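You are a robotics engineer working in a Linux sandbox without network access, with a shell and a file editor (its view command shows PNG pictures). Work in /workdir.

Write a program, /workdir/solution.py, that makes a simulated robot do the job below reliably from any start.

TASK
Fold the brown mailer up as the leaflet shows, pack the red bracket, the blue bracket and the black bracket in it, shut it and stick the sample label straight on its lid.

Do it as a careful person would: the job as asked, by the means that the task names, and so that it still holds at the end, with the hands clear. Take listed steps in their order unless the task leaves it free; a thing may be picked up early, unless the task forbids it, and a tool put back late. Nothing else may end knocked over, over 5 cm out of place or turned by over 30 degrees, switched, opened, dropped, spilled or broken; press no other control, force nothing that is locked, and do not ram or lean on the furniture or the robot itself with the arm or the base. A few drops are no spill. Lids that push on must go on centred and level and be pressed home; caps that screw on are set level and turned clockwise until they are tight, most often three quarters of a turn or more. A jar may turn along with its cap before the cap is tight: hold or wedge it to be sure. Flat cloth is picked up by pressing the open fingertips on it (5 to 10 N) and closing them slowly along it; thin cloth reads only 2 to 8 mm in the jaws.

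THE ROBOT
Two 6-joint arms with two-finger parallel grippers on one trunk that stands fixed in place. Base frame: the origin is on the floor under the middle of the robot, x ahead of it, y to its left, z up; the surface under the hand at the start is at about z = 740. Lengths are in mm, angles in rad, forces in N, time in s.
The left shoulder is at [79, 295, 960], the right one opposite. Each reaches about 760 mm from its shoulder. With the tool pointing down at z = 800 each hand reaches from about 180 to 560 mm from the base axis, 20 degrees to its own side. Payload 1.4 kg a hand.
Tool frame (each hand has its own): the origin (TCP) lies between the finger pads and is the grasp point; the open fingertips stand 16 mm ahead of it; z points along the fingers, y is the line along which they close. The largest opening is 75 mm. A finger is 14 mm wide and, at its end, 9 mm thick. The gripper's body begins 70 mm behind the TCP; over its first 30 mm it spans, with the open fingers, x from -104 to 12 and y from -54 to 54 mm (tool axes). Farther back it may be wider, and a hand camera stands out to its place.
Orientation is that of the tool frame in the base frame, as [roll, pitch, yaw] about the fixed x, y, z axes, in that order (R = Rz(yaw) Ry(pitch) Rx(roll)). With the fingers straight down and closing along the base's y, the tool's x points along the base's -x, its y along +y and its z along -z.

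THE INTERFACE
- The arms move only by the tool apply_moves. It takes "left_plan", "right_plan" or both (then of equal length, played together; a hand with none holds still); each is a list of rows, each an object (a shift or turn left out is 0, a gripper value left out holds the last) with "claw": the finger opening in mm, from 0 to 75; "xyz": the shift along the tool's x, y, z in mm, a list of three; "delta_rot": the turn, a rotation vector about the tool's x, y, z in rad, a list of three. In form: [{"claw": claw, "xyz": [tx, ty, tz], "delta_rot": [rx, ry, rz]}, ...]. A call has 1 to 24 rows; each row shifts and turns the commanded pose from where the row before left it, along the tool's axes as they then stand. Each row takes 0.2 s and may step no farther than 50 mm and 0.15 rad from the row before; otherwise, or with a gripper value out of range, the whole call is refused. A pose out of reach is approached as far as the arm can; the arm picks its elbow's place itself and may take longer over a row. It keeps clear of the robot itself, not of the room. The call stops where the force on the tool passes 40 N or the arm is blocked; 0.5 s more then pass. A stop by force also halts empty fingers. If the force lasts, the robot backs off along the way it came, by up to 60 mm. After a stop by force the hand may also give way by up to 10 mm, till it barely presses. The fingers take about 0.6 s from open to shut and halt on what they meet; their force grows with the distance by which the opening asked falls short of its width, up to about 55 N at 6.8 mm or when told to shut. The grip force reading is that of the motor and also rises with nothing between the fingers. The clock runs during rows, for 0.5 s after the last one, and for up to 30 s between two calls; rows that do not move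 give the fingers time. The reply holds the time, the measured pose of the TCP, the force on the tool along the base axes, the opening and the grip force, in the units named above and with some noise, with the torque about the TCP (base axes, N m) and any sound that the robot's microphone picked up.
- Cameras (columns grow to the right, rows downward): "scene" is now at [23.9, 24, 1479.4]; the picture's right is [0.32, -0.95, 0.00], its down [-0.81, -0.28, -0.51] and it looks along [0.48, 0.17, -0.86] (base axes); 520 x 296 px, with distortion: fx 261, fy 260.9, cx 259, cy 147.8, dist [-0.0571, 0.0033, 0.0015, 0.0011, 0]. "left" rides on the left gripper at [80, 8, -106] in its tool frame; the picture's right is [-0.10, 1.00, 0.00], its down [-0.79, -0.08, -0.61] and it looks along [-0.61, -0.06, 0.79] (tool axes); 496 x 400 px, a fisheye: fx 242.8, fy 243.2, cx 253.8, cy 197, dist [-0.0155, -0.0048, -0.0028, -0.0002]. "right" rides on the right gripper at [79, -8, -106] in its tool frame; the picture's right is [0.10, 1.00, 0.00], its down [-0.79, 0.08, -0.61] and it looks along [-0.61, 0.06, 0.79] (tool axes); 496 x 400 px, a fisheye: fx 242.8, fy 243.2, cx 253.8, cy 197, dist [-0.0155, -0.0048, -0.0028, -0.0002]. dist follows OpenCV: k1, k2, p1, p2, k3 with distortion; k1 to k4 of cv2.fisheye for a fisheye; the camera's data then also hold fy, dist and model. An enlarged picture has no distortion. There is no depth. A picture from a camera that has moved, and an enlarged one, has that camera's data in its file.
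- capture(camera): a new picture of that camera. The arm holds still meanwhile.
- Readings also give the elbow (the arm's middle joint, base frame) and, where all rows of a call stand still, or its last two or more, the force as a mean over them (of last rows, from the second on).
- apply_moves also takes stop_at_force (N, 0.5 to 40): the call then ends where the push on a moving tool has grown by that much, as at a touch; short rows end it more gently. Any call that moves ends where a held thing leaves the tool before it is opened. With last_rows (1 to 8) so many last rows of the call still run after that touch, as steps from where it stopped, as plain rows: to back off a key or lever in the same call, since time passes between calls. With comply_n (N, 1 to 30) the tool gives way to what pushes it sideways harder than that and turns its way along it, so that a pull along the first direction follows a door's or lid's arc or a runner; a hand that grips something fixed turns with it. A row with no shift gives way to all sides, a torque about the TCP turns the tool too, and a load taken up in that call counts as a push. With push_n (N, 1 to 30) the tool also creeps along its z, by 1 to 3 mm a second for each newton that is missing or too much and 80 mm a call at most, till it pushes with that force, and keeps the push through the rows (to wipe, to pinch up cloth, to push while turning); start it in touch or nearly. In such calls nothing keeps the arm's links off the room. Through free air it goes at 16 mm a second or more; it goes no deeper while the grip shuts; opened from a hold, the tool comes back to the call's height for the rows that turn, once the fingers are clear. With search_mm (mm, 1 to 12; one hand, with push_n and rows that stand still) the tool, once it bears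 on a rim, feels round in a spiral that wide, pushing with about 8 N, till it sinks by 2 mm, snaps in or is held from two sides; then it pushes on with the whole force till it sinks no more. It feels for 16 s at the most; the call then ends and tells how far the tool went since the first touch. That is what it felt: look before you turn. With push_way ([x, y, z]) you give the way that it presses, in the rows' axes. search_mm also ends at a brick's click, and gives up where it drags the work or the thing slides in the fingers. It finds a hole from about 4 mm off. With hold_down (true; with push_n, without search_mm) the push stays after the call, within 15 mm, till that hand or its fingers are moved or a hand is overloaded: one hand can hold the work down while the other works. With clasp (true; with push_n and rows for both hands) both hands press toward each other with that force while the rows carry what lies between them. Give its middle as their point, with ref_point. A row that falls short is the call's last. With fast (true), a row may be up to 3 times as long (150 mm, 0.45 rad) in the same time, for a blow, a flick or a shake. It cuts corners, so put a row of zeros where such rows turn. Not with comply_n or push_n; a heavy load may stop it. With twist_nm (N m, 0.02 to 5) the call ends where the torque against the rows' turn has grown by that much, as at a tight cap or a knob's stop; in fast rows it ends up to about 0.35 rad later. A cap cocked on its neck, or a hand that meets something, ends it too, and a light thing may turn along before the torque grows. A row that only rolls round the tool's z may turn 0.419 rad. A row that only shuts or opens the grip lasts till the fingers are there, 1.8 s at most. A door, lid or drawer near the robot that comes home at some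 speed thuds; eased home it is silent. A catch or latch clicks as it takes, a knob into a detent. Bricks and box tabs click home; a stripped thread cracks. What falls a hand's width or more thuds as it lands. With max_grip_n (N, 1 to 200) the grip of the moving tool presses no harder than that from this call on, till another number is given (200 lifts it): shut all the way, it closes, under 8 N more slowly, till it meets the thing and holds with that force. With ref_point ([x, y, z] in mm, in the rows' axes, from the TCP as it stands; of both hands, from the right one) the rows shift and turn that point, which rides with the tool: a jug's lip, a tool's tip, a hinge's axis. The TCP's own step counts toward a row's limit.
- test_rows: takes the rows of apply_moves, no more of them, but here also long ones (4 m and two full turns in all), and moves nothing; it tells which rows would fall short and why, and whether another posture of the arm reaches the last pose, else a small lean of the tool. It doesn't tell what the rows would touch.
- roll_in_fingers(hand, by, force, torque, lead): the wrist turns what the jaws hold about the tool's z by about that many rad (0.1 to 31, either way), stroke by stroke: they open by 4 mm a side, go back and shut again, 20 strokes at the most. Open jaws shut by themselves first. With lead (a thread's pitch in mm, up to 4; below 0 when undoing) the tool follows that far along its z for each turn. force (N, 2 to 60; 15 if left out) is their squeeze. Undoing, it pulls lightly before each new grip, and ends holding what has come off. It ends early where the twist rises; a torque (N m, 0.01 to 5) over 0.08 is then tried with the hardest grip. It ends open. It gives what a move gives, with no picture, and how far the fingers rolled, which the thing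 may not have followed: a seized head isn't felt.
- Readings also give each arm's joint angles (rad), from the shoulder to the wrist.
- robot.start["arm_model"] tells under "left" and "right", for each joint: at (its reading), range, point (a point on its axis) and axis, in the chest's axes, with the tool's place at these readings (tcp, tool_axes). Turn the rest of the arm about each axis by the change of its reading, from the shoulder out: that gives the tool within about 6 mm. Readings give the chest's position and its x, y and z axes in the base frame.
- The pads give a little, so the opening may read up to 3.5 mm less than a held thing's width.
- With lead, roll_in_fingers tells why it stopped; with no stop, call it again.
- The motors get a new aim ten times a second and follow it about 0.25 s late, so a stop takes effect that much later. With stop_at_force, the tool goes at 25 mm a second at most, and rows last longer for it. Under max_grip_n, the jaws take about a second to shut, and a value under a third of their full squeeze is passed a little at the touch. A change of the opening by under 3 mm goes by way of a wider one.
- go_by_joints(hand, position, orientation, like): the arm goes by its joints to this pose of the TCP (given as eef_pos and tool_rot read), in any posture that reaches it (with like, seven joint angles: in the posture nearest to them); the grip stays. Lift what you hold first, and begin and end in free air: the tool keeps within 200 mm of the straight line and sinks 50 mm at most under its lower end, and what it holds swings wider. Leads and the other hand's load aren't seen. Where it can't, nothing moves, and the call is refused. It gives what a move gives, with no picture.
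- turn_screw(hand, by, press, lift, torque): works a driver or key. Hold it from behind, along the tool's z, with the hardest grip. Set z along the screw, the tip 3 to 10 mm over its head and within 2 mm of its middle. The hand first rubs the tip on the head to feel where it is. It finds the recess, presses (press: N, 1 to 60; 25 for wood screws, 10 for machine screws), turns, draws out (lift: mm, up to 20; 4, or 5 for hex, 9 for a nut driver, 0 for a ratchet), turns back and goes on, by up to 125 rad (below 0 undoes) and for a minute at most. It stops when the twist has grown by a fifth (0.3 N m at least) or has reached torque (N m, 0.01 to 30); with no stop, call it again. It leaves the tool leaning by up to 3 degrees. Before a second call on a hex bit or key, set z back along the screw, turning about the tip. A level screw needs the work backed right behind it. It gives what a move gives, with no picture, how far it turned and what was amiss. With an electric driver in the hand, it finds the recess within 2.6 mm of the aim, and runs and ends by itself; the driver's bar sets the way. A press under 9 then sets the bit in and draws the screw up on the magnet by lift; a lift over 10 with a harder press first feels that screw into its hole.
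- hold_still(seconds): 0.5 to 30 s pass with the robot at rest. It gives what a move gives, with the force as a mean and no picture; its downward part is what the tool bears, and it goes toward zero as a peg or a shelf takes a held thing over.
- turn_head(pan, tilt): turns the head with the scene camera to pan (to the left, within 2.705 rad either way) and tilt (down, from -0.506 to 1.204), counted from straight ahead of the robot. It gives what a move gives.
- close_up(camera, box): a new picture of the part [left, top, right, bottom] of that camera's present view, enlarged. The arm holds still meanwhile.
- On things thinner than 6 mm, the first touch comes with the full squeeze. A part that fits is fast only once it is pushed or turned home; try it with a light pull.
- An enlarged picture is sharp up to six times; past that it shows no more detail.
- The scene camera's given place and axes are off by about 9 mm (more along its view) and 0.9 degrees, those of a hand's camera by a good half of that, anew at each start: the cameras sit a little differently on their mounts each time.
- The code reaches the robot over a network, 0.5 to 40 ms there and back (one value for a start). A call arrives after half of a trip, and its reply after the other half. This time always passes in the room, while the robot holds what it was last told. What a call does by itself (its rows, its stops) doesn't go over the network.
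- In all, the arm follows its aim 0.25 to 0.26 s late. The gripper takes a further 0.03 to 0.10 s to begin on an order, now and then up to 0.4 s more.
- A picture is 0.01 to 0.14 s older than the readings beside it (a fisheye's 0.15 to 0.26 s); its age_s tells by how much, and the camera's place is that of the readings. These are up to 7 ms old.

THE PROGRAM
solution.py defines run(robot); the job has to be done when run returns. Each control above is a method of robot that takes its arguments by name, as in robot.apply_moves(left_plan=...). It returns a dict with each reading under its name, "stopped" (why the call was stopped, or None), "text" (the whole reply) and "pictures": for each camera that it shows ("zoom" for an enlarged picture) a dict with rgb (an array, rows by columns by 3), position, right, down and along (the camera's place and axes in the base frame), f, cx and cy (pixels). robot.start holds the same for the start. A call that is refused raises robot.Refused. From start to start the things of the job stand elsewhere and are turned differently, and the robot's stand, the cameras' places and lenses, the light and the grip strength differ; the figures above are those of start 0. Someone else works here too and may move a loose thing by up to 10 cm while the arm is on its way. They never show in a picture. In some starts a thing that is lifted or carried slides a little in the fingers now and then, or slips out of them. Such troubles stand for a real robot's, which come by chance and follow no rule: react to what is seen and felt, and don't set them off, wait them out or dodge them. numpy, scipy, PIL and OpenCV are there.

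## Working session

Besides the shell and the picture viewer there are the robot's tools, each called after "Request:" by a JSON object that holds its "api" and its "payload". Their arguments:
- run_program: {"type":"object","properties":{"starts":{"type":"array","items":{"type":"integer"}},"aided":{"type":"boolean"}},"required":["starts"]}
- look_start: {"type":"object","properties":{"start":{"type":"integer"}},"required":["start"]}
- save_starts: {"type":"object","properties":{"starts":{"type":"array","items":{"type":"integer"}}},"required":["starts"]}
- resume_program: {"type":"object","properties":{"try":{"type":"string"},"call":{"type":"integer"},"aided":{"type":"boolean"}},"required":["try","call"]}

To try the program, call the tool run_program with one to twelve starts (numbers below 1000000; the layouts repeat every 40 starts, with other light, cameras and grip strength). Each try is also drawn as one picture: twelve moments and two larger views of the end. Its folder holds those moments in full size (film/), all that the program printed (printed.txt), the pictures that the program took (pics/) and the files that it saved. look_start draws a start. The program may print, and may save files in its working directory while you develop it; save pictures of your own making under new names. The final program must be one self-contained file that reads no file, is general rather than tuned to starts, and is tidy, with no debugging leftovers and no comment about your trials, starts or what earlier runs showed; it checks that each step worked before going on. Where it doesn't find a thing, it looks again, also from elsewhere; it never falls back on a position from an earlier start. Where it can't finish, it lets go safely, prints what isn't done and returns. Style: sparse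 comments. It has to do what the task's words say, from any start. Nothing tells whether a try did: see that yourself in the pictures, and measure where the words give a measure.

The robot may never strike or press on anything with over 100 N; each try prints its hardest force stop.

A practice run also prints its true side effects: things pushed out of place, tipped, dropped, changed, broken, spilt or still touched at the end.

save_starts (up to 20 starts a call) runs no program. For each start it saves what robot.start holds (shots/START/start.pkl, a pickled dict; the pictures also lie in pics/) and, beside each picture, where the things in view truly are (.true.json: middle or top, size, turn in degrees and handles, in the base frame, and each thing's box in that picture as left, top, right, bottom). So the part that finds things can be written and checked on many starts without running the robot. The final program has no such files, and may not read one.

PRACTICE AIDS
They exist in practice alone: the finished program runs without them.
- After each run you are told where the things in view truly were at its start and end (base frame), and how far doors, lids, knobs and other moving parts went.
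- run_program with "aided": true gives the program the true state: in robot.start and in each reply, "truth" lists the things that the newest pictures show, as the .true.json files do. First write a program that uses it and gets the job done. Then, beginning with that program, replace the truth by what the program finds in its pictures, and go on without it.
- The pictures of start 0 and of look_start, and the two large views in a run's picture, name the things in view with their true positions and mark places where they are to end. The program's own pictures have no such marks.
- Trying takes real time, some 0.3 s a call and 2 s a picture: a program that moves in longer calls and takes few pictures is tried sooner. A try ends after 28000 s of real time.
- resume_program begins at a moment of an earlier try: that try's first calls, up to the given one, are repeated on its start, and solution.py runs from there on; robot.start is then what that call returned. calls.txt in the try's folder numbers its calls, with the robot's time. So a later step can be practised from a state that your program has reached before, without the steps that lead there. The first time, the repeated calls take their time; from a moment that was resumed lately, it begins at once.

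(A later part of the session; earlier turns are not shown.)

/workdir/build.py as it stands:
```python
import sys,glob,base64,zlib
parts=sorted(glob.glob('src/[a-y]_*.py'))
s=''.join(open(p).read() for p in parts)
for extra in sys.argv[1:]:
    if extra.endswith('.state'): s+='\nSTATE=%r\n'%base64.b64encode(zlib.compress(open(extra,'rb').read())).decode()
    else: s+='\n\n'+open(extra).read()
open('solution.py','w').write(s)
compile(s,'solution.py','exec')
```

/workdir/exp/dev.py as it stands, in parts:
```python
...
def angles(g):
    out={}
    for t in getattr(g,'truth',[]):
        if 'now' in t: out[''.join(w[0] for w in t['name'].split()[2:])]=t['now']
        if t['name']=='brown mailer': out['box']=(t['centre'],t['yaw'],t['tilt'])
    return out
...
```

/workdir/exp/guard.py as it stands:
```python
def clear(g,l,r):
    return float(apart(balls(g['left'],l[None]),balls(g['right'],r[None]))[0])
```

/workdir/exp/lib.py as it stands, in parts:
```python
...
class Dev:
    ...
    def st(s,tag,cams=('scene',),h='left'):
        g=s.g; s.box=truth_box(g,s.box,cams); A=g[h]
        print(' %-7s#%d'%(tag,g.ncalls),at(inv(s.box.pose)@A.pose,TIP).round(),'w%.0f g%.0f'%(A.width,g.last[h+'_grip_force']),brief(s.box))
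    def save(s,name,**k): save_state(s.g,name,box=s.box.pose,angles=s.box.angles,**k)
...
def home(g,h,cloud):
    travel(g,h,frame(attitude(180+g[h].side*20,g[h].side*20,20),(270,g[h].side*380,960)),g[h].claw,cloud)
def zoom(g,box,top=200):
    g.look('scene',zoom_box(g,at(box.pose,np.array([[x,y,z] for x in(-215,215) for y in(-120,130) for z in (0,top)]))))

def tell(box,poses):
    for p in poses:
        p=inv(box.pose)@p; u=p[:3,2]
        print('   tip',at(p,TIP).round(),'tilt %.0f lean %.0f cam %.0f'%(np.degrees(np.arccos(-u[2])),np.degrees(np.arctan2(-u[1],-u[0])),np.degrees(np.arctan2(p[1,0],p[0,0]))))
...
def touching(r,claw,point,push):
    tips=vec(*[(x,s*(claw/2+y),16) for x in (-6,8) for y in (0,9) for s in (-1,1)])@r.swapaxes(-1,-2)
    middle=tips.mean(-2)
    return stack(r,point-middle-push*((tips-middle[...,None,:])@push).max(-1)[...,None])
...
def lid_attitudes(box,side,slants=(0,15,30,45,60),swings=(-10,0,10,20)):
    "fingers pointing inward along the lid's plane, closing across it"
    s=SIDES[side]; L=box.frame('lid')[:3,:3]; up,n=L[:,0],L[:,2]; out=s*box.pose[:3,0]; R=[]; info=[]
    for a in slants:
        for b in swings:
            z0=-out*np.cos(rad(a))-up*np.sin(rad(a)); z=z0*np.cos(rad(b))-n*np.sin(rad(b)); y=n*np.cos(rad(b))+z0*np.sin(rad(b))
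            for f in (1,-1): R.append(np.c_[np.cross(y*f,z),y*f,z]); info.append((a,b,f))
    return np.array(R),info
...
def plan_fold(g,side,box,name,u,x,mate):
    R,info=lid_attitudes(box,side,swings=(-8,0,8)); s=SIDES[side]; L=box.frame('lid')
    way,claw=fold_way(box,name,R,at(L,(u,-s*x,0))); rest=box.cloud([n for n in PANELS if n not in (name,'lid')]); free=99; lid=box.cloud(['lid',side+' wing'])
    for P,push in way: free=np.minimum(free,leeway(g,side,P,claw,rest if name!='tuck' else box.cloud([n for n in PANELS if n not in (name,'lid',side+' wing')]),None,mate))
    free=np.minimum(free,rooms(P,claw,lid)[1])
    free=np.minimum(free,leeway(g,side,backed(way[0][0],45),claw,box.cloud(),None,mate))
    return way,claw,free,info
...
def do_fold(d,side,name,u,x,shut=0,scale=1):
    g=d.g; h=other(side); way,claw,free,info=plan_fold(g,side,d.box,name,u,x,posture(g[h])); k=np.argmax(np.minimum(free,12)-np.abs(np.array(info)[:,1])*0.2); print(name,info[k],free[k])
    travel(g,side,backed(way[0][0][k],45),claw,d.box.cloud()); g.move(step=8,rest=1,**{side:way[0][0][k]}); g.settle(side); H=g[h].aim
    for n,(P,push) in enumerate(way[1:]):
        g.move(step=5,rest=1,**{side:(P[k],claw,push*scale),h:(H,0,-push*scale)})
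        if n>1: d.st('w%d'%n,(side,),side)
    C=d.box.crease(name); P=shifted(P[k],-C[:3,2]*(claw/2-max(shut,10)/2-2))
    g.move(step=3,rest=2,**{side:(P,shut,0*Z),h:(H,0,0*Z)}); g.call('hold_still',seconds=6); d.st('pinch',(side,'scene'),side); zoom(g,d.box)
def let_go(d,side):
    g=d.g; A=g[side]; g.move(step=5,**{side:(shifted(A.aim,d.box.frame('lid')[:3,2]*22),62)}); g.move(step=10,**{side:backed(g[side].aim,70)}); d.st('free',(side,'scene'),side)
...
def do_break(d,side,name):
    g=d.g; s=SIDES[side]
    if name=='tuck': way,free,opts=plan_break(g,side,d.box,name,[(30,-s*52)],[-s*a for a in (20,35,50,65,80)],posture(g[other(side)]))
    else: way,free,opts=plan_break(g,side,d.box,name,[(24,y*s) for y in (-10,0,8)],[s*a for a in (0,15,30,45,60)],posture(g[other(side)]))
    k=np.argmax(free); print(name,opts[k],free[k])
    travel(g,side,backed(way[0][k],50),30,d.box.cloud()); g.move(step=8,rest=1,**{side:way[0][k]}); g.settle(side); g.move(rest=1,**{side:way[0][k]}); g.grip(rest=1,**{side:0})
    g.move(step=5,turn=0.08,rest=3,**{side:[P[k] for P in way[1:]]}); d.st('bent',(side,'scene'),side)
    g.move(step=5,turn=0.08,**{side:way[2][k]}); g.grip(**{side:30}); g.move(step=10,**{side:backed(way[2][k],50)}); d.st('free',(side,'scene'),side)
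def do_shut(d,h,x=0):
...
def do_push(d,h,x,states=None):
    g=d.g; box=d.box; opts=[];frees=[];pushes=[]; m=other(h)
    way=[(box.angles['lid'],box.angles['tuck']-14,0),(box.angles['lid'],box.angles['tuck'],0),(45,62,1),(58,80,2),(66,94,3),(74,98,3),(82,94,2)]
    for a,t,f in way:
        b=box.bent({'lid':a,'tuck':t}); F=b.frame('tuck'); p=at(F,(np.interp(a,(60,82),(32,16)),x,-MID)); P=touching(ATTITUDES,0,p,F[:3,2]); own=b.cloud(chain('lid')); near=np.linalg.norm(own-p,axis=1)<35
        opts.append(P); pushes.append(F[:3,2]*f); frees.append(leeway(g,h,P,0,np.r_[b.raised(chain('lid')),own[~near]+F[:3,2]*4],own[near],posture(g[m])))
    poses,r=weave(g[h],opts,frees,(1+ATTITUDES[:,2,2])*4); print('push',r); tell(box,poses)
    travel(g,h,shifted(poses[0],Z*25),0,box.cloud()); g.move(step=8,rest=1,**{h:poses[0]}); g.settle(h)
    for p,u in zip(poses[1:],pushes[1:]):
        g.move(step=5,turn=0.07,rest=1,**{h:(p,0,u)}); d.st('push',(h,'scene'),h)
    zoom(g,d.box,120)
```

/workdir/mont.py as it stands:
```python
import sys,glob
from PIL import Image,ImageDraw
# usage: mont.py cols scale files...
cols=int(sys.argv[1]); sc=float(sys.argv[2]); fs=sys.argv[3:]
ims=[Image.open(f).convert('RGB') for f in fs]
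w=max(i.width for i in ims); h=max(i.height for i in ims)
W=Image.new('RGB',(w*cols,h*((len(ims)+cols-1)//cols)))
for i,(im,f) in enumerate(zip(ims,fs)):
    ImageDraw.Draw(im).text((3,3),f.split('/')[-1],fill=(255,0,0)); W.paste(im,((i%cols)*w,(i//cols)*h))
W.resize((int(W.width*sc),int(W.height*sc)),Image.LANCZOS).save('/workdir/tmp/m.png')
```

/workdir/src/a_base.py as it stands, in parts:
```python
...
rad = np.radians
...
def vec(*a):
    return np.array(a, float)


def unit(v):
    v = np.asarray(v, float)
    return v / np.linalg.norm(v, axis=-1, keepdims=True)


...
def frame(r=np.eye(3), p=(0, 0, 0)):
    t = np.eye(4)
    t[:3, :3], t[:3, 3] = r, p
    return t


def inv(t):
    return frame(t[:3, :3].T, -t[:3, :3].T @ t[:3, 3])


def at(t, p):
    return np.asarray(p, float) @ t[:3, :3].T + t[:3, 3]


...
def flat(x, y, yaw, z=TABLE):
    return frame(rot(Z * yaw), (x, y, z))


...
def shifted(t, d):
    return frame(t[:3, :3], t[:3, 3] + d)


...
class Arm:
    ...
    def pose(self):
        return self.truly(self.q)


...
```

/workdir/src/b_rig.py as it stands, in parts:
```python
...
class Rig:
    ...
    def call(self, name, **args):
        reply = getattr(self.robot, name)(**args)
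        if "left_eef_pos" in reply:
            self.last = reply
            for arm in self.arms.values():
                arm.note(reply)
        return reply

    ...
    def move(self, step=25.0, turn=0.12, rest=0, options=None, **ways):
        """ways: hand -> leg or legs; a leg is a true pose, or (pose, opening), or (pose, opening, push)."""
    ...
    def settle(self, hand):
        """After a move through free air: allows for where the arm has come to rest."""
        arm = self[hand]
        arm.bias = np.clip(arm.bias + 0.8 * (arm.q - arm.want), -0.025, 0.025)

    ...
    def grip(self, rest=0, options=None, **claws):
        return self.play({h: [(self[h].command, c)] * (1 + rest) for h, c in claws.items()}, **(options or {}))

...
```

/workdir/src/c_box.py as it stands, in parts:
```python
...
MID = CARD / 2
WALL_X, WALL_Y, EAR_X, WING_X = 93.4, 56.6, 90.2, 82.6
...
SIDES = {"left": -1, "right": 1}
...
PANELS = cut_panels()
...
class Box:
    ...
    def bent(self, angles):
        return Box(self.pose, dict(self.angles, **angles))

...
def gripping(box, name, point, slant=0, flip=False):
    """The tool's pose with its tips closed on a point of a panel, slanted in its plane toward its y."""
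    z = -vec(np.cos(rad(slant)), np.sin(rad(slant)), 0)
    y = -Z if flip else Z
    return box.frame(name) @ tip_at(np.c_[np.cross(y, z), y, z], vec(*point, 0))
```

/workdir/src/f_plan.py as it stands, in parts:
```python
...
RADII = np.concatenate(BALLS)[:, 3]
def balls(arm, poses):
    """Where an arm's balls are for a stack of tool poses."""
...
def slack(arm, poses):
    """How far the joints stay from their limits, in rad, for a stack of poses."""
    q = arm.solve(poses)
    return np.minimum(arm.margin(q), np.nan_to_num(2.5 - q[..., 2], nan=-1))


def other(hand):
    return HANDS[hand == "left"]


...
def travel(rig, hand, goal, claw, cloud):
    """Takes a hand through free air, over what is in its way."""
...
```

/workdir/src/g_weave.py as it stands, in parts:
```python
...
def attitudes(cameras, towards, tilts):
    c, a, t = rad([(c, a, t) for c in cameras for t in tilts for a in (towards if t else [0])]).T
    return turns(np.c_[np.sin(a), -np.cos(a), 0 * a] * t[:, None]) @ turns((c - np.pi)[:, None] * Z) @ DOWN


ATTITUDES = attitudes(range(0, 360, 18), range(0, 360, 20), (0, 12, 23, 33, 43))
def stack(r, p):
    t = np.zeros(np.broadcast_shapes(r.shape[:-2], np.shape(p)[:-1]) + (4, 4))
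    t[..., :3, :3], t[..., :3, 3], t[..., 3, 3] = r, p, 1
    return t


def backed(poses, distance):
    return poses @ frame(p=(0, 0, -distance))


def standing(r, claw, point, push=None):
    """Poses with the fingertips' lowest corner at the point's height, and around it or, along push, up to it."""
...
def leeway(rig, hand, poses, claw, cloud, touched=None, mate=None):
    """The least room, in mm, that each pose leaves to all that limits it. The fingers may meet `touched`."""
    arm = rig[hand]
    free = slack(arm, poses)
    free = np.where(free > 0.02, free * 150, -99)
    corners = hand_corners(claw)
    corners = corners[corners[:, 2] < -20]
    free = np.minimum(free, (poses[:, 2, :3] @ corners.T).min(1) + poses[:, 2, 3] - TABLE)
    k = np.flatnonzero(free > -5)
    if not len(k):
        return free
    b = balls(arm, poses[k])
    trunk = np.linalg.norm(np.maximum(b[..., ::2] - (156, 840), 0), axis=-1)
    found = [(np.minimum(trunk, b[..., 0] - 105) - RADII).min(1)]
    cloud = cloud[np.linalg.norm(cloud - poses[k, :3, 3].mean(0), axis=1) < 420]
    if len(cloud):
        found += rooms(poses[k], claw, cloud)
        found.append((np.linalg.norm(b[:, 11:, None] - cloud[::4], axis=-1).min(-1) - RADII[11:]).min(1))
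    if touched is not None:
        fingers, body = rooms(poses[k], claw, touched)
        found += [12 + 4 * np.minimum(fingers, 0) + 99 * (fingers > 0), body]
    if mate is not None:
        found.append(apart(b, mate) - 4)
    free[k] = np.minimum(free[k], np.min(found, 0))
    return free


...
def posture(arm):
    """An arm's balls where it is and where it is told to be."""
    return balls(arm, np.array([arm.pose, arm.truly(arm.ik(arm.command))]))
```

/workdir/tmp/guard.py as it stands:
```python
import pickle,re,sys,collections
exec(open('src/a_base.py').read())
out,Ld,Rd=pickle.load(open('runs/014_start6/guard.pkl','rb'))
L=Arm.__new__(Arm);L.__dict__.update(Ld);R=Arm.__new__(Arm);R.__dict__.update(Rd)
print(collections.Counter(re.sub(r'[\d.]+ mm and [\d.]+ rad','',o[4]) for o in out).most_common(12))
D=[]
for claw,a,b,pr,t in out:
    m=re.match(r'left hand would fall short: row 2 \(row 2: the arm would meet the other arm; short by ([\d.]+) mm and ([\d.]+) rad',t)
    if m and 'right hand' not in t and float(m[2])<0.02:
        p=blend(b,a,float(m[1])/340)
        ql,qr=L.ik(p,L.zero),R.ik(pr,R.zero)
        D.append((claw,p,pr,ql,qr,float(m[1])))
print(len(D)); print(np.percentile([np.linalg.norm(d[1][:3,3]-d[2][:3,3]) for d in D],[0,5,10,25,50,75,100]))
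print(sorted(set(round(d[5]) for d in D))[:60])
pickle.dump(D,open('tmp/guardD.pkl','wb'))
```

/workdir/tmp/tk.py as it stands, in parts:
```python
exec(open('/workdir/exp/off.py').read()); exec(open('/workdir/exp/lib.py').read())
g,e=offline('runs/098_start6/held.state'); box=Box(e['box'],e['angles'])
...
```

```bash
cd /workdir; python3 - <<'E'
s=open('exp/lib.py').read()
s=s.replace("lid=box.cloud(['lid',side+' wing'])\n","lid=box.cloud(['lid']+([side+' wing'] if name=='tuck' else []))\n")
s=s.replace("R,info=lid_attitudes(box,side,swings=(-8,0,8)); s=SIDES[side]; L","R,info=lid_attitudes(box,side,slants=(0,8,15,22,30,38,45,60),swings=(-8,0,8)); s=SIDES[side]; L")
s+='''
def do_tuck(d,side,last=95):
    g=d.g; s=SIDES[side]; box=d.box; mate=posture(g[other(side)])
    opts=[((a,-s*x),-s*sl,f) for a,x in ((30,52),(24,62),(34,30)) for sl in (0,20,35,50,65,80,90) for f in (0,1)]; rest=box.cloud([n for n in PANELS if n!='tuck']); way=[]; free=99
    for w in (0,30,55,75,last):
        P=np.array([gripping(box.bent({'tuck':w}),'tuck',*o) for o in opts]); way.append(P); free=np.minimum(free,leeway(g,side,P,30 if w in (0,55) else 3,rest,None,mate))
    for P in (way[0],way[2]): free=np.minimum(free,leeway(g,side,backed(P,50),30,rest,None,mate))
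    k=np.argmax(free); print('tuck',opts[k],free[k])
    travel(g,side,backed(way[0][k],50),30,d.box.cloud()); g.move(step=8,rest=1,**{side:way[0][k]}); g.settle(side); g.move(rest=1,**{side:way[0][k]}); g.grip(rest=1,**{side:0})
    g.move(step=5,turn=0.08,rest=3,**{side:[P[k] for P in way[1:]]}); g.call('hold_still',seconds=4); d.st('bent',(side,'scene'),side)
    g.move(step=5,turn=0.08,**{side:[way[3][k],way[2][k]]}); g.grip(**{side:30}); g.move(step=10,**{side:backed(way[2][k],50)}); d.st('free',(side,'scene'),side)
def do_backstop(d,h):
    g=d.g; box=d.box; s=SIDES[h]
    R=attitudes(range(0,360,15),range(0,360,15),(25,35,45,52)); P=np.concatenate([box.pose@standing(R,0,vec(s*x,WALL_Y+7,0),-Y) for x in (10,30)])
    cloud=np.concatenate([box.bent({'lid':a}).cloud(['lid','tuck']) for a in (box.angles['lid'],60)]); rest=box.cloud([n for n in PANELS if n not in ('lid','tuck','back','base')])
    free=np.minimum(leeway(g,h,P,0,np.r_[cloud,rest],box.cloud(['back'])),leeway(g,h,frame(p=box.pose[:3,1]*20+Z*20)@P,0,box.cloud()))
    away=(s*at(inv(box.pose),balls(g[h],P))[...,0]-RADII).min(1); k=np.nanargmax(np.minimum(free,10)*3+np.minimum(away,60)*0.4); print('stop',free[k],away[k]); tell(box,P[k:k+1]); P=P[k]
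    travel(g,h,shifted(P,box.pose[:3,1]*20+Z*20),0,box.cloud()); g.move(step=6,rest=1,**{h:shifted(P,Z*4)}); g.settle(h); g.move(step=4,rest=1,**{h:[P,(P,0,-Z*12)]}); d.st('stop',('scene',),h)
'''
s=s.replace("(45,62,1),(58,80,2),(66,94,3),(74,98,3),(82,94,2)]","(42,66,1),(54,82,2),(62,96,3),(70,100,3),(78,98,3)]").replace("np.interp(a,(60,82),(32,16))","30")
open('exp/lib.py','w').write(s)
E
cat > exp/e55.py <<'E'
def run(robot):
    d=Dev(robot); g=d.g; box=d.box; A=g['right']
    G=inv(box.pose)@A.aim; T=flat(390,-45,rad(-90)); print(slack(A,(T@G)[None]))
    g.move(step=10,rest=2,right=T@G); d.st('moved')
    do_tuck(d,'left'); d.save('tuck')
    do_break(d,'left','left wing'); do_fold(d,'left','left wing',55,82); d.save('wing')
    g.grip(right=30); g.move(right=backed(g['right'].aim,70)); d.st('off',('right','scene'),'right')
    do_break(d,'right','right wing'); do_fold(d,'right','right wing',55,82); let_go(d,'left'); home(g,'left',d.box.cloud()); d.save('wings')
    A=g['right']; b=d.box; G=inv(b.frame('lid'))@A.aim; way=[b.bent({'lid':a}).frame('lid')@G for a in (15,30,45)]; print(slack(A,np.array(way)))
    way=[p for p in way if slack(A,p[None])[0]>0.03]
    g.move(step=5,turn=0.07,rest=2,right=[(p,0,-Z*3) for p in way]); d.st('bent',('right','scene'),'right'); g.call('hold_still',seconds=4)
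    g.move(step=5,turn=0.07,right=(way[1],0,0*Z)); d.box=d.box.bent({'lid':30}); let_go(d,'right'); d.st('alone'); zoom(g,d.box); d.save('flaps')
    do_backstop(d,'right'); d.save('stop'); do_push(d,'left',0); d.save('pushed')
    A=g['left']; g.move(step=5,left=[(shifted(A.aim,Z*5),0,0*Z),shifted(A.aim,Z*60-d.box.pose[:3,1]*15)]); d.st('off',('left','scene')); zoom(g,d.box)
E
python3 build.py exp/dev.py runs/098_start6/held.state exp/guard.py exp/lib.py exp/e55.py
```

```text
(no output)
```

Request:
{"api": "resume_program", "payload": {"try": "098_start6", "call": 533, "aided": true}}

```text
start 6: the program crashed; ended at 965 s after 120 calls; force stops 0; side effects: none; picture: runs/100_start6/film.png
truly, at the start (base frame, mm): brown mailer middle [451.0, 53.0, 741.0], turned -86.0 degrees; red bracket middle [473.0, -246.0, 758.0], turned -1.0 degrees; brown mailer inside top [455.0, 53.0, 743.0], turned -86.0 degrees; blue bracket middle [364.0, -201.0, 758.0], turned 106.0 degrees; black bracket middle [401.0, -269.0, 758.0], turned -48.0 degrees; sample label middle [614.0, -165.0, 815.0], turned -74.0 degrees; brown mailer front wall middle [367.0, 46.0, 741.0], turned to 0.0 degrees (shut 90.0, open 0.0); brown mailer right front ear middle [376.0, -68.0, 741.0], turned to -0.0 degrees (shut 90.0, open 0.0); brown mailer right inner wall middle [466.0, -134.0, 741.0], turned to 0.0 degrees (shut 90.0, open 0.0); brown mailer left front ear middle [359.0, 161.0, 741.0], turned to -0.0 degrees (shut 90.0, open 0.0); pallet bracket middle [420.0, -373.0, 762.0], turned -93.0 degrees; brown mailer right wall top middle [463.0, -102.0, 741.0], turned to 0.0 degrees (shut 90.0, open 0.0); brown mailer right outer wall middle [461.0,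 -70.0, 741.0], turned to -0.0 degrees (shut 90.0, open 0.0); pallet bracket middle [420.0, -427.0, 762.0], turned -90.0 degrees; brown mailer left outer wall middle [442.0, 175.0, 741.0], turned to -0.0 degrees (shut 90.0, open 0.0); pallet bracket middle [520.0, -373.0, 762.0], turned -88.0 degrees
truly, at the end (base frame, mm): brown mailer middle [390.0, -39.0, 741.0], turned -98.0 degrees; red bracket middle [384.0, -82.0, 761.0], turned -100.0 degrees; brown mailer inside top [394.0, -40.0, 743.0], turned -98.0 degrees; blue bracket middle [395.0, 3.0, 761.0], turned 84.0 degrees; black bracket middle [393.0, -40.0, 761.0], turned -97.0 degrees; sample label middle [584.0, -175.0, 773.0], turned -74.0 degrees; brown mailer tuck flap middle [399.0, -41.0, 914.0], turned to 52.9 degrees (shut 90.0, open 0.0); brown mailer back wall middle [449.0, -47.0, 770.0], turned to 83.8 degrees (shut 90.0, open 0.0); brown mailer right back ear middle [412.0, -133.0, 772.0], turned to 89.5 degrees (shut 90.0, open 0.0); brown mailer right inner wall middle [378.0, -125.0, 772.0], turned to 100.6 degrees (shut 90.0, open 0.0); brown mailer right outer wall middle [377.0, -132.0, 771.0], turned to 89.6 degrees (shut 90.0, open 0.0); brown mailer lid middle [437.0, -46.0, 852.0], turned to 22.0 degrees (shut 90.0, open 0.0); brown mailer right wall top middle [378.0, -129.0, 800.0], turned to 78.5 degrees (shut 90.0, open 0.0); brown mailer right lid wing middle [407.0, -119.0, 847.0], turned to 103.5 degrees (shut 90.0, open 0.0); brown mailer right front ear middle [343.0, -124.0, 772.0], turned to 89.5 degrees (shut 90.0, open 0.0); brown mailer left lid wing middle [427.0, 33.0, 847.0], turned to 103.4 degrees (shut 90.0, open 0.0)
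truly, parts that move: brown mailer front wall turns from 90 (shut) to 0 (open) degrees: 0 at the start, 0 to 84 on the way, 83.9 at the end; brown mailer right front ear turns from 90 (shut) to 0 (open) degrees: -0 at the start, -0 to 89.5 on the way, 89.5 at the end; brown mailer right inner wall turns from 90 (shut) to 0 (open) degrees: 0 at the start, 0 to 100.7 on the way, 100.6 at the end; brown mailer left front ear turns from 90 (shut) to 0 (open) degrees: -0 at the start, -0 to 89.4 on the way, 89.4 at the end; brown mailer right wall top turns from 90 (shut) to 0 (open) degrees: 0 at the start, 0 to 78.5 on the way, 78.5 at the end; brown mailer right outer wall turns from 90 (shut) to 0 (open) degrees: -0 at the start, -0 to 89.6 on the way, 89.6 at the end; brown mailer left outer wall turns from 90 (shut) to 0 (open) degrees: -0 at the start, -0 to 89.5 on the way, 89.5 at the end; brown mailer right lid wing turns from 90 (shut) to 0 (open) degrees: -0.5 at the start, -6.1 to 172 on the way, 103.5 at the end
 -0. -47. 120.] tilt 12 lean -22 cam 151
   tip [ -0. -52. 100.] tilt 12 lean -22 cam 151
   tip [ -0. -56.  82.] tilt 12 lean -22 cam 151
   tip [ -0. -59.  66.] tilt 12 lean -22 cam 151
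  [635] left hand out of reach, approached as far as the arm can: row 2 (row 2: the arm would meet the other arm; short by 4.0 mm and 0.0 rad)
 push   #637 [ -0.  13. 188.] w0 g39 (392 -38 -98 t0) lid=22 tuck=53 lw=103 rw=104
  [638] left hand out of reach, approached as far as the arm can: row 1 (row 1: the arm would meet the other arm; short by 7.0 mm and 0.017 rad)
 push   #640 [ -0.  13. 188.] w0 g40 (392 -38 -98 t0) lid=22 tuck=53 lw=103 rw=104
  [641] left hand out of reach, approached as far as the arm can: row 1 (row 1: the arm would meet the other arm; short by 7.0 mm and 0.017 rad)
 push   #643 [ -0.  13. 188.] w0 g39 (392 -38 -98 t0) lid=22 tuck=53 lw=103 rw=104
  [644] left hand out of reach, approached as far as the arm can: row 1 (row 1: the arm would meet the other arm; short by 5.0 mm and 0.017 rad)
 push   #646 [ -0.  13. 188.] w0 g39 (392 -38 -98 t0) lid=22 tuck=53 lw=103 rw=104
  [647] left hand out of reach, approached as far as the arm can: row 1 (row 1: the arm would meet the other arm; short by 4.0 mm and 0.017 rad)
 push   #649 [ -0.  13. 188.] w0 g40 (392 -38 -98 t0) lid=22 tuck=53 lw=103 rw=104
  [650] left hand out of reach, approached as far as the arm can: row 1 (row 1: the arm would meet the other arm; short by 3.0 mm and 0.017 rad)
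 push   #652 [ -0.  13. 188.] w0 g39 (392 -38 -98 t0) lid=22 tuck=53 lw=103 rw=104
STATE pushed call 653
Traceback (most recent call last):
  File "solution.py", line 1356, in run
    A=g['left']; g.move(step=5,left=[(shifted(A.aim,Z*5),0,0*Z),shifted(A.aim,Z*60-d.box.pose[:3,1]*15)]); d.st('off',('left','scene')); zoom(g,d.box)
                 ~~~~~~^^^^^^^^^^^^^^^^^^^^^^^^^^^^^^^^^^^^^^^^^^^^^^^^^^^^^^^^^^^^^^^^^^^^^^^^^^^^^^^^^^
  File "solution.py", line 334, in move
    paths[hand] += [(self[hand].order(blend(a, b, s), fa + s * (fb - fa)), ca + s * (cb - ca))
                     ~~~~~~~~~~~~~~~~^^^^^^^^^^^^^^^^^^^^^^^^^^^^^^^^^^^^
  File "solution.py", line 204, in order
    raise Failed("a pose is out of the %s arm's reach" % self.hand)
<run_path>.Failed: a pose is out of the left arm's reach
```

```bash
cd /workdir; head -40 runs/100_start6/printed.txt | cut -c1-170; python3 mont.py 2 1 $(ls runs/100_start6/pics/*zoom.png | tail -3) runs/100_start6/film/11*
```

```text
[0.28]
 moved  #535 [-420. -118.  206.] w51 g0 (389 -41 -91 t0) 
tuck ((34, 30), 90, 1) 4.563190551282837
 bent   #544 [-32.  38. 168.] w2 g54 (392 -43 -90 t0) lid=2 tuck=93
 free   #549 [-82.  46. 192.] w30 g0 (392 -43 -90 t0) tuck=53
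STATE tuck call 549
left wing ((24, 10), -30, 1) 9.510408401489258
 bent   #557 [-92.  45. 116.] w2 g54 (391 -43 -90 t0) tuck=53 lw=65
 free   #562 [-132.   23.  147.] w30 g0 (392 -43 -91 t0) tuck=53 lw=31
left wing (22, -8, 1) 12.368540695749864
 w2     #569 [-80.  57. 114.] w40 g0 (390 -45 -90 t0) tuck=53 lw=93
 w3     #571 [-57.  53. 114.] w40 g0 (391 -44 -91 t0) tuck=53 lw=127
 w4     #573 [-33.  53. 115.] w40 g0 (392 -43 -91 t0) tuck=53 lw=138
 pinch  #577 [-33.  67. 113.] w8 g53 (389 -41 -92 t0) tuck=53 lw=172 rw=-2
STATE wing call 578
 off    #582 [140.  73. 116.] w30 g0 (389 -41 -93 t0) tuck=53 lw=172 rw=-4
right wing ((24, 8), 30, 0) 6.147019502837714
 bent   #589 [ 94.  48. 137.] w2 g54 (390 -38 -93 t0) tuck=53 lw=172 rw=64
 free   #594 [136.  29. 164.] w30 g0 (391 -38 -93 t0) tuck=53 lw=172 rw=30
right wing (30, 0, -1) 13.857521057128906
 w2     #601 [ 85.  59. 115.] w40 g0 (391 -36 -94 t0) tuck=53 lw=172 rw=91
 w3     #603 [ 59.  56. 117.] w40 g0 (391 -36 -95 t0) tuck=53 lw=172 rw=128
 w4     #605 [ 37.  56. 118.] w40 g1 (391 -36 -95 t0) tuck=53 lw=172 rw=139
 pinch  #609 [ 37.  68. 116.] w8 g53 (391 -36 -96 t0) tuck=53 lw=172 rw=172
 free   #614 [-101.   53.  138.] w62 g0 (390 -36 -95 t0) tuck=53 lw=104 rw=172
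STATE wings call 615
[0.13 0.15 0.06]
 bent   #618 [ 36.  26. 102.] w8 g52 (394 -39 -97 t0) lid=43 tuck=53 lw=104 rw=172
 free   #624 [ 99.  15. 137.] w62 g0 (392 -38 -98 t0) lid=22 tuck=53 lw=104 rw=104
 alone  #625 [-401. -172.  208.] w62 g0 (392 -38 -98 t0) lid=22 tuck=53 lw=104 rw=104
STATE flaps call 626
stop 9.143468856811523 62.02845887990995
   tip [30. 72.  7.] tilt 52 lean 15 cam -75
 stop   #631 [33. 74.  3.] w0 g37 (392 -38 -98 t0) lid=22 tuck=53 lw=104 rw=104
STATE stop call 631
push 7.263410568237305
   tip [ -0.  14. 190.] tilt 12 lean -82 cam 152
   tip [ -0.   8. 183.] tilt 12 lean -82 cam 152
   tip [ -0. -32. 146.] tilt 12 lean -42 cam 152
   tip [ -0. -47. 120.] tilt 12 lean -22 cam 151
```

View /workdir/tmp/m.png

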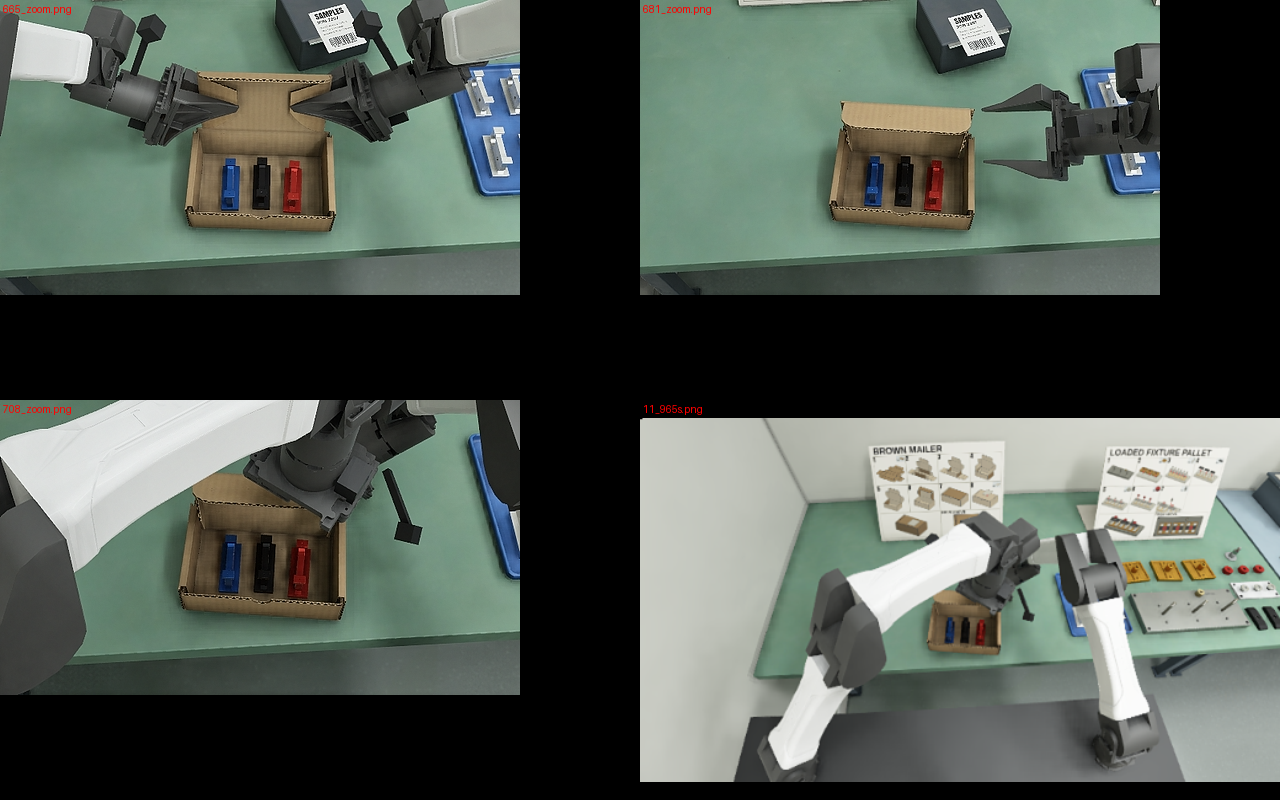

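```bash
cd /workdir
sed -i 's/found.append(apart(b, mate) - 4)/found.append(apart(b, mate) - 22)/' src/g_weave.py
cat > exp/e56.py <<'E'
def run(robot):
    d=Dev(robot); g=d.g; box=d.box
    do_push(d,'left',-15); d.save('pushed')
    A=g['left']; g.move(step=5,left=[(shifted(A.aim,Z*5),0,0*Z),shifted(A.aim,Z*60-d.box.pose[:3,1]*15)]); d.st('off',('left','scene')); zoom(g,d.box); d.save('in')
    if d.box.angles['lid']<60: return
    do_shut(d,'left',-15); d.save('shut')
E
python3 build.py exp/dev.py runs/100_start6/stop.state exp/guard.py exp/lib.py exp/e56.py
```

```text
(no output)
```

Request:
{"api": "resume_program", "payload": {"try": "100_start6", "call": 631, "aided": true}}

```text
start 6: the program ran to its end; ended at 975 s after 26 calls; force stops 0; side effects: sample box back is still touched; picture: runs/101_start6/film.png
truly, at the start (base frame, mm): brown mailer middle [451.0, 53.0, 741.0], turned -86.0 degrees; red bracket middle [473.0, -246.0, 758.0], turned -1.0 degrees; brown mailer inside top [455.0, 53.0, 743.0], turned -86.0 degrees; blue bracket middle [364.0, -201.0, 758.0], turned 106.0 degrees; black bracket middle [401.0, -269.0, 758.0], turned -48.0 degrees; sample label middle [614.0, -165.0, 815.0], turned -74.0 degrees; brown mailer front wall middle [367.0, 46.0, 741.0], turned to 0.0 degrees (shut 90.0, open 0.0); brown mailer right front ear middle [376.0, -68.0, 741.0], turned to -0.0 degrees (shut 90.0, open 0.0); brown mailer right inner wall middle [466.0, -134.0, 741.0], turned to 0.0 degrees (shut 90.0, open 0.0); brown mailer left front ear middle [359.0, 161.0, 741.0], turned to -0.0 degrees (shut 90.0, open 0.0); pallet bracket middle [420.0, -373.0, 762.0], turned -93.0 degrees; brown mailer right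 wall top middle [463.0, -102.0, 741.0], turned to 0.0 degrees (shut 90.0, open 0.0); brown mailer right outer wall middle [461.0, -70.0, 741.0], turned to -0.0 degrees (shut 90.0, open 0.0); pallet bracket middle [420.0, -427.0, 762.0], turned -90.0 degrees; brown mailer left outer wall middle [442.0, 175.0, 741.0], turned to -0.0 degrees (shut 90.0, open 0.0); pallet bracket middle [520.0, -373.0, 762.0], turned -88.0 degrees
truly, at the end (base frame, mm): brown mailer middle [398.0, -42.0, 741.0], turned -96.0 degrees; blue bracket middle [404.0, 1.0, 761.0], turned 85.0 degrees; black bracket middle [402.0, -42.0, 761.0], turned -96.0 degrees; sample label middle [584.0, -175.0, 773.0], turned -74.0 degrees; brown mailer back wall middle [458.0, -48.0, 771.0], turned to 83.8 degrees (shut 90.0, open 0.0); brown mailer tuck flap middle [370.0, -39.0, 886.0], turned to 53.2 degrees (shut 90.0, open 0.0); brown mailer right inner wall middle [389.0, -128.0, 772.0], turned to 100.6 degrees (shut 90.0, open 0.0); brown mailer right outer wall middle [388.0, -135.0, 771.0], turned to 89.6 degrees (shut 90.0, open 0.0); brown mailer right wall top middle [389.0, -132.0, 800.0], turned to 78.5 degrees (shut 90.0, open 0.0); brown mailer right lid wing middle [403.0, -120.0, 831.0], turned to 103.3 degrees (shut 90.0, open 0.0); brown mailer lid middle [428.0, -45.0, 843.0], turned to 43.3 degrees (shut 90.0, open 0.0); brown mailer front wall middle [339.0, -35.0, 770.0], turned to 83.9 degrees (shut 90.0, open 0.0); brown mailer left inner wall middle [408.0, 44.0, 772.0], turned to 99.1 degrees (shut 90.0, open 0.0); brown mailer left wall top middle [408.0, 48.0, 800.0], turned to 80.1 degrees (shut 90.0, open 0.0); brown mailer left outer wall middle [409.0, 51.0, 771.0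], turned to 89.5 degrees (shut 90.0, open 0.0); brown mailer left front ear middle [374.0, 51.0, 772.0], turned to 89.4 degrees (shut 90.0, open 0.0)
truly, parts that move: brown mailer front wall turns from 90 (shut) to 0 (open) degrees: 0 at the start, 0 to 84 on the way, 83.9 at the end; brown mailer right front ear turns from 90 (shut) to 0 (open) degrees: -0 at the start, -0 to -0 on the way, -0 at the end; brown mailer right inner wall turns from 90 (shut) to 0 (open) degrees: 0 at the start, 0 to 100.7 on the way, 100.6 at the end; brown mailer left front ear turns from 90 (shut) to 0 (open) degrees: -0 at the start, -0 to 89.4 on the way, 89.4 at the end; brown mailer right wall top turns from 90 (shut) to 0 (open) degrees: 0 at the start, 0 to 78.5 on the way, 78.5 at the end; brown mailer right outer wall turns from 90 (shut) to 0 (open) degrees: -0 at the start, -0 to 89.6 on the way, 89.6 at the end; brown mailer left outer wall turns from 90 (shut) to 0 (open) degrees: -0 at the start, -0 to 89.5 on the way, 89.5 at the end; brown mailer right lid wing turns from 90 (shut) to 0 (open) degrees: 1.2 at the start, -4.8 to 172 on the way, 103.3 at the end
push 7.340000152587891
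   tip [ 15.  14. 190.] tilt 12 lean -162 cam 133
   tip [ 15.   7. 181.] tilt 12 lean 178 cam 133
   tip [ 15. -32. 147.] tilt 12 lean 138 cam 134
   tip [ 15. -48. 122.] tilt 12 lean 118 cam 134
   tip [ 15. -53. 100.] tilt 12 lean 118 cam 134
   tip [ 15. -56.  82.] tilt 12 lean 118 cam 134
   tip [ 15. -60.  66.] tilt 12 lean 118 cam 134
 push   #637 [ 14.   9. 183.] w0 g40 (392 -38 -98 t0) lid=22 tuck=53 lw=103 rw=104
 push   #640 [ 15. -29. 149.] w0 g40 (392 -38 -98 t0) lid=41 tuck=62 lw=103 rw=103
 push   #643 [ 14. -45. 125.] w0 g40 (392 -38 -98 t0) lid=55 tuck=69 lw=103 rw=103
 push   #646 [ 12. -53. 106.] w0 g40 (400 -41 -96 t0) lid=65 tuck=70 lw=103 rw=103
 push   #649 [ 12. -59.  87.] w0 g39 (401 -41 -96 t0) lid=74 tuck=72 lw=103 rw=103
 push   #652 [ 13. -63.  75.] w0 g39 (401 -41 -96 t0) lid=80 tuck=68 lw=103 rw=103
STATE pushed call 653
 off    #656 [ 11. -83. 126.] w0 g40 (400 -41 -96 t0) lid=43 tuck=53 lw=103 rw=103
STATE in call 657
```

```bash
cd /workdir; python3 - <<'E'
s=open('exp/lib.py').read()
s+='''
def prodding(r,claw,point,push):
    tips=vec(*[(x,s*(claw/2+y),16) for x in (-6,8) for y in (0,9) for s in (-1,1)])@r.swapaxes(-1,-2)
    lead=tips@push; w=np.exp((lead-lead.max(-1,keepdims=True))/1.0); c=(tips*w[...,None]).sum(-2)/w.sum(-1)[...,None]
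    return stack(r,point-c)
'''
s=s.replace("p=at(F,(30,x,-MID)); P=touching(ATTITUDES,0,p,F[:3,2])","p=at(F,(38,x,-MID)); P=prodding(ATTITUDES,0,p,F[:3,2])")
s=s.replace("(42,66,1),(54,82,2),(62,96,3),(70,100,3),(78,98,3)]","(40,66,1),(50,82,2),(57,96,3),(66,100,3.3),(72,99,3.3),(76,98,3.3)]")
open('exp/lib.py','w').write(s)
E
sed -i 's/do_push(d,.left.,-15)/do_push(d,"left",10)/' exp/e56.py
python3 build.py exp/dev.py runs/100_start6/stop.state exp/guard.py exp/lib.py exp/e56.py
```

```text
(no output)
```

Request:
{"api": "resume_program", "payload": {"try": "100_start6", "call": 631, "aided": true}}

```text
start 6: the program ran to its end; ended at 977 s after 29 calls; force stops 0; side effects: sample box back is still touched; picture: runs/102_start6/film.png
truly, at the start (base frame, mm): brown mailer middle [451.0, 53.0, 741.0], turned -86.0 degrees; red bracket middle [473.0, -246.0, 758.0], turned -1.0 degrees; brown mailer inside top [455.0, 53.0, 743.0], turned -86.0 degrees; blue bracket middle [364.0, -201.0, 758.0], turned 106.0 degrees; black bracket middle [401.0, -269.0, 758.0], turned -48.0 degrees; sample label middle [614.0, -165.0, 815.0], turned -74.0 degrees; brown mailer front wall middle [367.0, 46.0, 741.0], turned to 0.0 degrees (shut 90.0, open 0.0); brown mailer right front ear middle [376.0, -68.0, 741.0], turned to -0.0 degrees (shut 90.0, open 0.0); brown mailer right inner wall middle [466.0, -134.0, 741.0], turned to 0.0 degrees (shut 90.0, open 0.0); brown mailer left front ear middle [359.0, 161.0, 741.0], turned to -0.0 degrees (shut 90.0, open 0.0); pallet bracket middle [420.0, -373.0, 762.0], turned -93.0 degrees; brown mailer right wall top middle [463.0, -102.0, 741.0], turned to 0.0 degrees (shut 90.0, open 0.0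); brown mailer right outer wall middle [461.0, -70.0, 741.0], turned to -0.0 degrees (shut 90.0, open 0.0); pallet bracket middle [420.0, -427.0, 762.0], turned -90.0 degrees; brown mailer left outer wall middle [442.0, 175.0, 741.0], turned to -0.0 degrees (shut 90.0, open 0.0); pallet bracket middle [520.0, -373.0, 762.0], turned -88.0 degrees
truly, at the end (base frame, mm): brown mailer middle [401.0, -39.0, 741.0], turned -99.0 degrees; blue bracket middle [409.0, 4.0, 761.0], turned 82.0 degrees; sample label middle [584.0, -175.0, 773.0], turned -74.0 degrees; brown mailer back wall middle [460.0, -49.0, 771.0], turned to 83.9 degrees (shut 90.0, open 0.0); brown mailer tuck flap middle [370.0, -34.0, 884.0], turned to 53.2 degrees (shut 90.0, open 0.0); brown mailer right back ear middle [420.0, -134.0, 772.0], turned to 89.5 degrees (shut 90.0, open 0.0); brown mailer right inner wall middle [387.0, -124.0, 772.0], turned to 100.6 degrees (shut 90.0, open 0.0); brown mailer right outer wall middle [386.0, -131.0, 771.0], turned to 89.6 degrees (shut 90.0, open 0.0); brown mailer right wall top middle [386.0, -128.0, 800.0], turned to 78.5 degrees (shut 90.0, open 0.0); brown mailer right lid wing middle [400.0, -117.0, 830.0], turned to 103.3 degrees (shut 90.0, open 0.0); brown mailer lid middle [429.0, -44.0, 842.0], turned to 44.8 degrees (shut 90.0, open 0.0); brown mailer front wall middle [342.0, -29.0, 770.0], turned to 83.9 degrees (shut 90.0, open 0.0); brown mailer left lid wing middle [425.0, 35.0, 830.0], turned to 103.3 degrees (shut 90.0, open 0.0); brown mailer left wall top middle [416.0, 50.0, 800.0], turned to 80.1 degrees (shut 90.0, open 0.0); brown mailer left front ear middle [382.0, 55.0, 772.0], turned to 89.4 degrees (shut 90.0, open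 0.0); brown mailer left inner wall middle [415.0, 46.0, 772.0], turned to 99.1 degrees (shut 90.0, open 0.0)
truly, parts that move: brown mailer front wall turns from 90 (shut) to 0 (open) degrees: 0 at the start, 0 to 83.9 on the way, 83.9 at the end; brown mailer right front ear turns from 90 (shut) to 0 (open) degrees: -0 at the start, -0 to 89.5 on the way, 89.5 at the end; brown mailer right inner wall turns from 90 (shut) to 0 (open) degrees: 0 at the start, 0 to 100.6 on the way, 100.6 at the end; brown mailer left front ear turns from 90 (shut) to 0 (open) degrees: -0 at the start, -0 to 89.4 on the way, 89.4 at the end; brown mailer right wall top turns from 90 (shut) to 0 (open) degrees: 0 at the start, 0 to 78.5 on the way, 78.5 at the end; brown mailer right outer wall turns from 90 (shut) to 0 (open) degrees: -0 at the start, -0 to 89.6 on the way, 89.6 at the end; brown mailer left outer wall turns from 90 (shut) to 0 (open) degrees: -0 at the start, -0 to -0 on the way, -0 at the end; brown mailer back wall turns from 90 (shut) to 0 (open) degrees: 83.8 at the start, 83.8 to 83.9 on the way, 83.9 at the end
push 3.6119565963745117
   tip [ -8.  14. 191.] tilt 12 lean -102 cam 134
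   tip [ -9.   9. 182.] tilt 12 lean -102 cam 134
   tip [-16. -37. 146.] tilt 12 lean -42 cam 115
   tip [-15. -55. 118.] tilt 12 lean -22 cam 115
   tip [-15. -55.  98.] tilt 12 lean -22 cam 115
   tip [-15. -57.  79.] tilt 12 lean -22 cam 115
   tip [-15. -59.  69.] tilt 12 lean -2 cam 115
   tip [-15. -60.  63.] tilt 12 lean 58 cam 116
 push   #637 [ -9.  10. 185.] w0 g40 (392 -38 -98 t0) lid=22 tuck=53 lw=103 rw=104
 push   #640 [-11. -33. 146.] w0 g40 (392 -38 -98 t0) lid=42 tuck=63 lw=103 rw=103
 push   #643 [-10. -50. 121.] w0 g40 (392 -38 -98 t0) lid=56 tuck=67 lw=103 rw=103
 push   #646 [-11. -56. 102.] w0 g40 (401 -39 -96 t0) lid=65 tuck=70 lw=103 rw=103
 push   #649 [-10. -61.  81.] w0 g39 (402 -38 -98 t0) lid=75 tuck=74 lw=103 rw=103
 push   #652 [-10. -61.  76.] w0 g39 (403 -38 -99 t0) lid=78 tuck=73 lw=103 rw=103
 push   #655 [-10. -64.  71.] w0 g40 (403 -38 -99 t0) lid=81 tuck=67 lw=103 rw=103
STATE pushed call 656
 off    #659 [-12. -85. 123.] w0 g39 (403 -38 -99 t0) lid=45 tuck=53 lw=103 rw=103
STATE in call 660
```

```bash
cd /workdir; python3 - <<'E'
s=open('exp/lib.py').read()
s=s.replace("p=at(F,(38,x,-MID)); P=prodding(ATTITUDES,0,p,F[:3,2])","p=at(F,(42,x,-MID)); P=prodding(ATTITUDES,0,p,unit(box.pose[:3,1]-Z*0.5))")
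open('exp/lib.py','w').write(s)
E
cat > exp/e56.py <<'E'
def run(robot):
    d=Dev(robot); g=d.g; box=d.box; P=g['right'].aim; y=box.pose[:3,1]
    g.move(step=4,rest=1,right=[(P,0,0*Z),shifted(P,Z*3),shifted(P,Z*3-y*12),shifted(P,-y*12),(shifted(P,-y*12),0,-12*Z)]); d.st('stop',('scene',),'right')
    do_push(d,"left",10); d.save('pushed')
    A=g['left']; g.move(step=5,left=[(shifted(A.aim,Z*5),0,0*Z),shifted(A.aim,Z*60-d.box.pose[:3,1]*15)]); d.st('off',('left','scene')); zoom(g,d.box); d.save('in')
    if d.box.angles['lid']<60: return
    do_shut(d,'left',-15); d.save('shut')
E
python3 build.py exp/dev.py runs/100_start6/stop.state exp/guard.py exp/lib.py exp/e56.py
```

```text
(no output)
```

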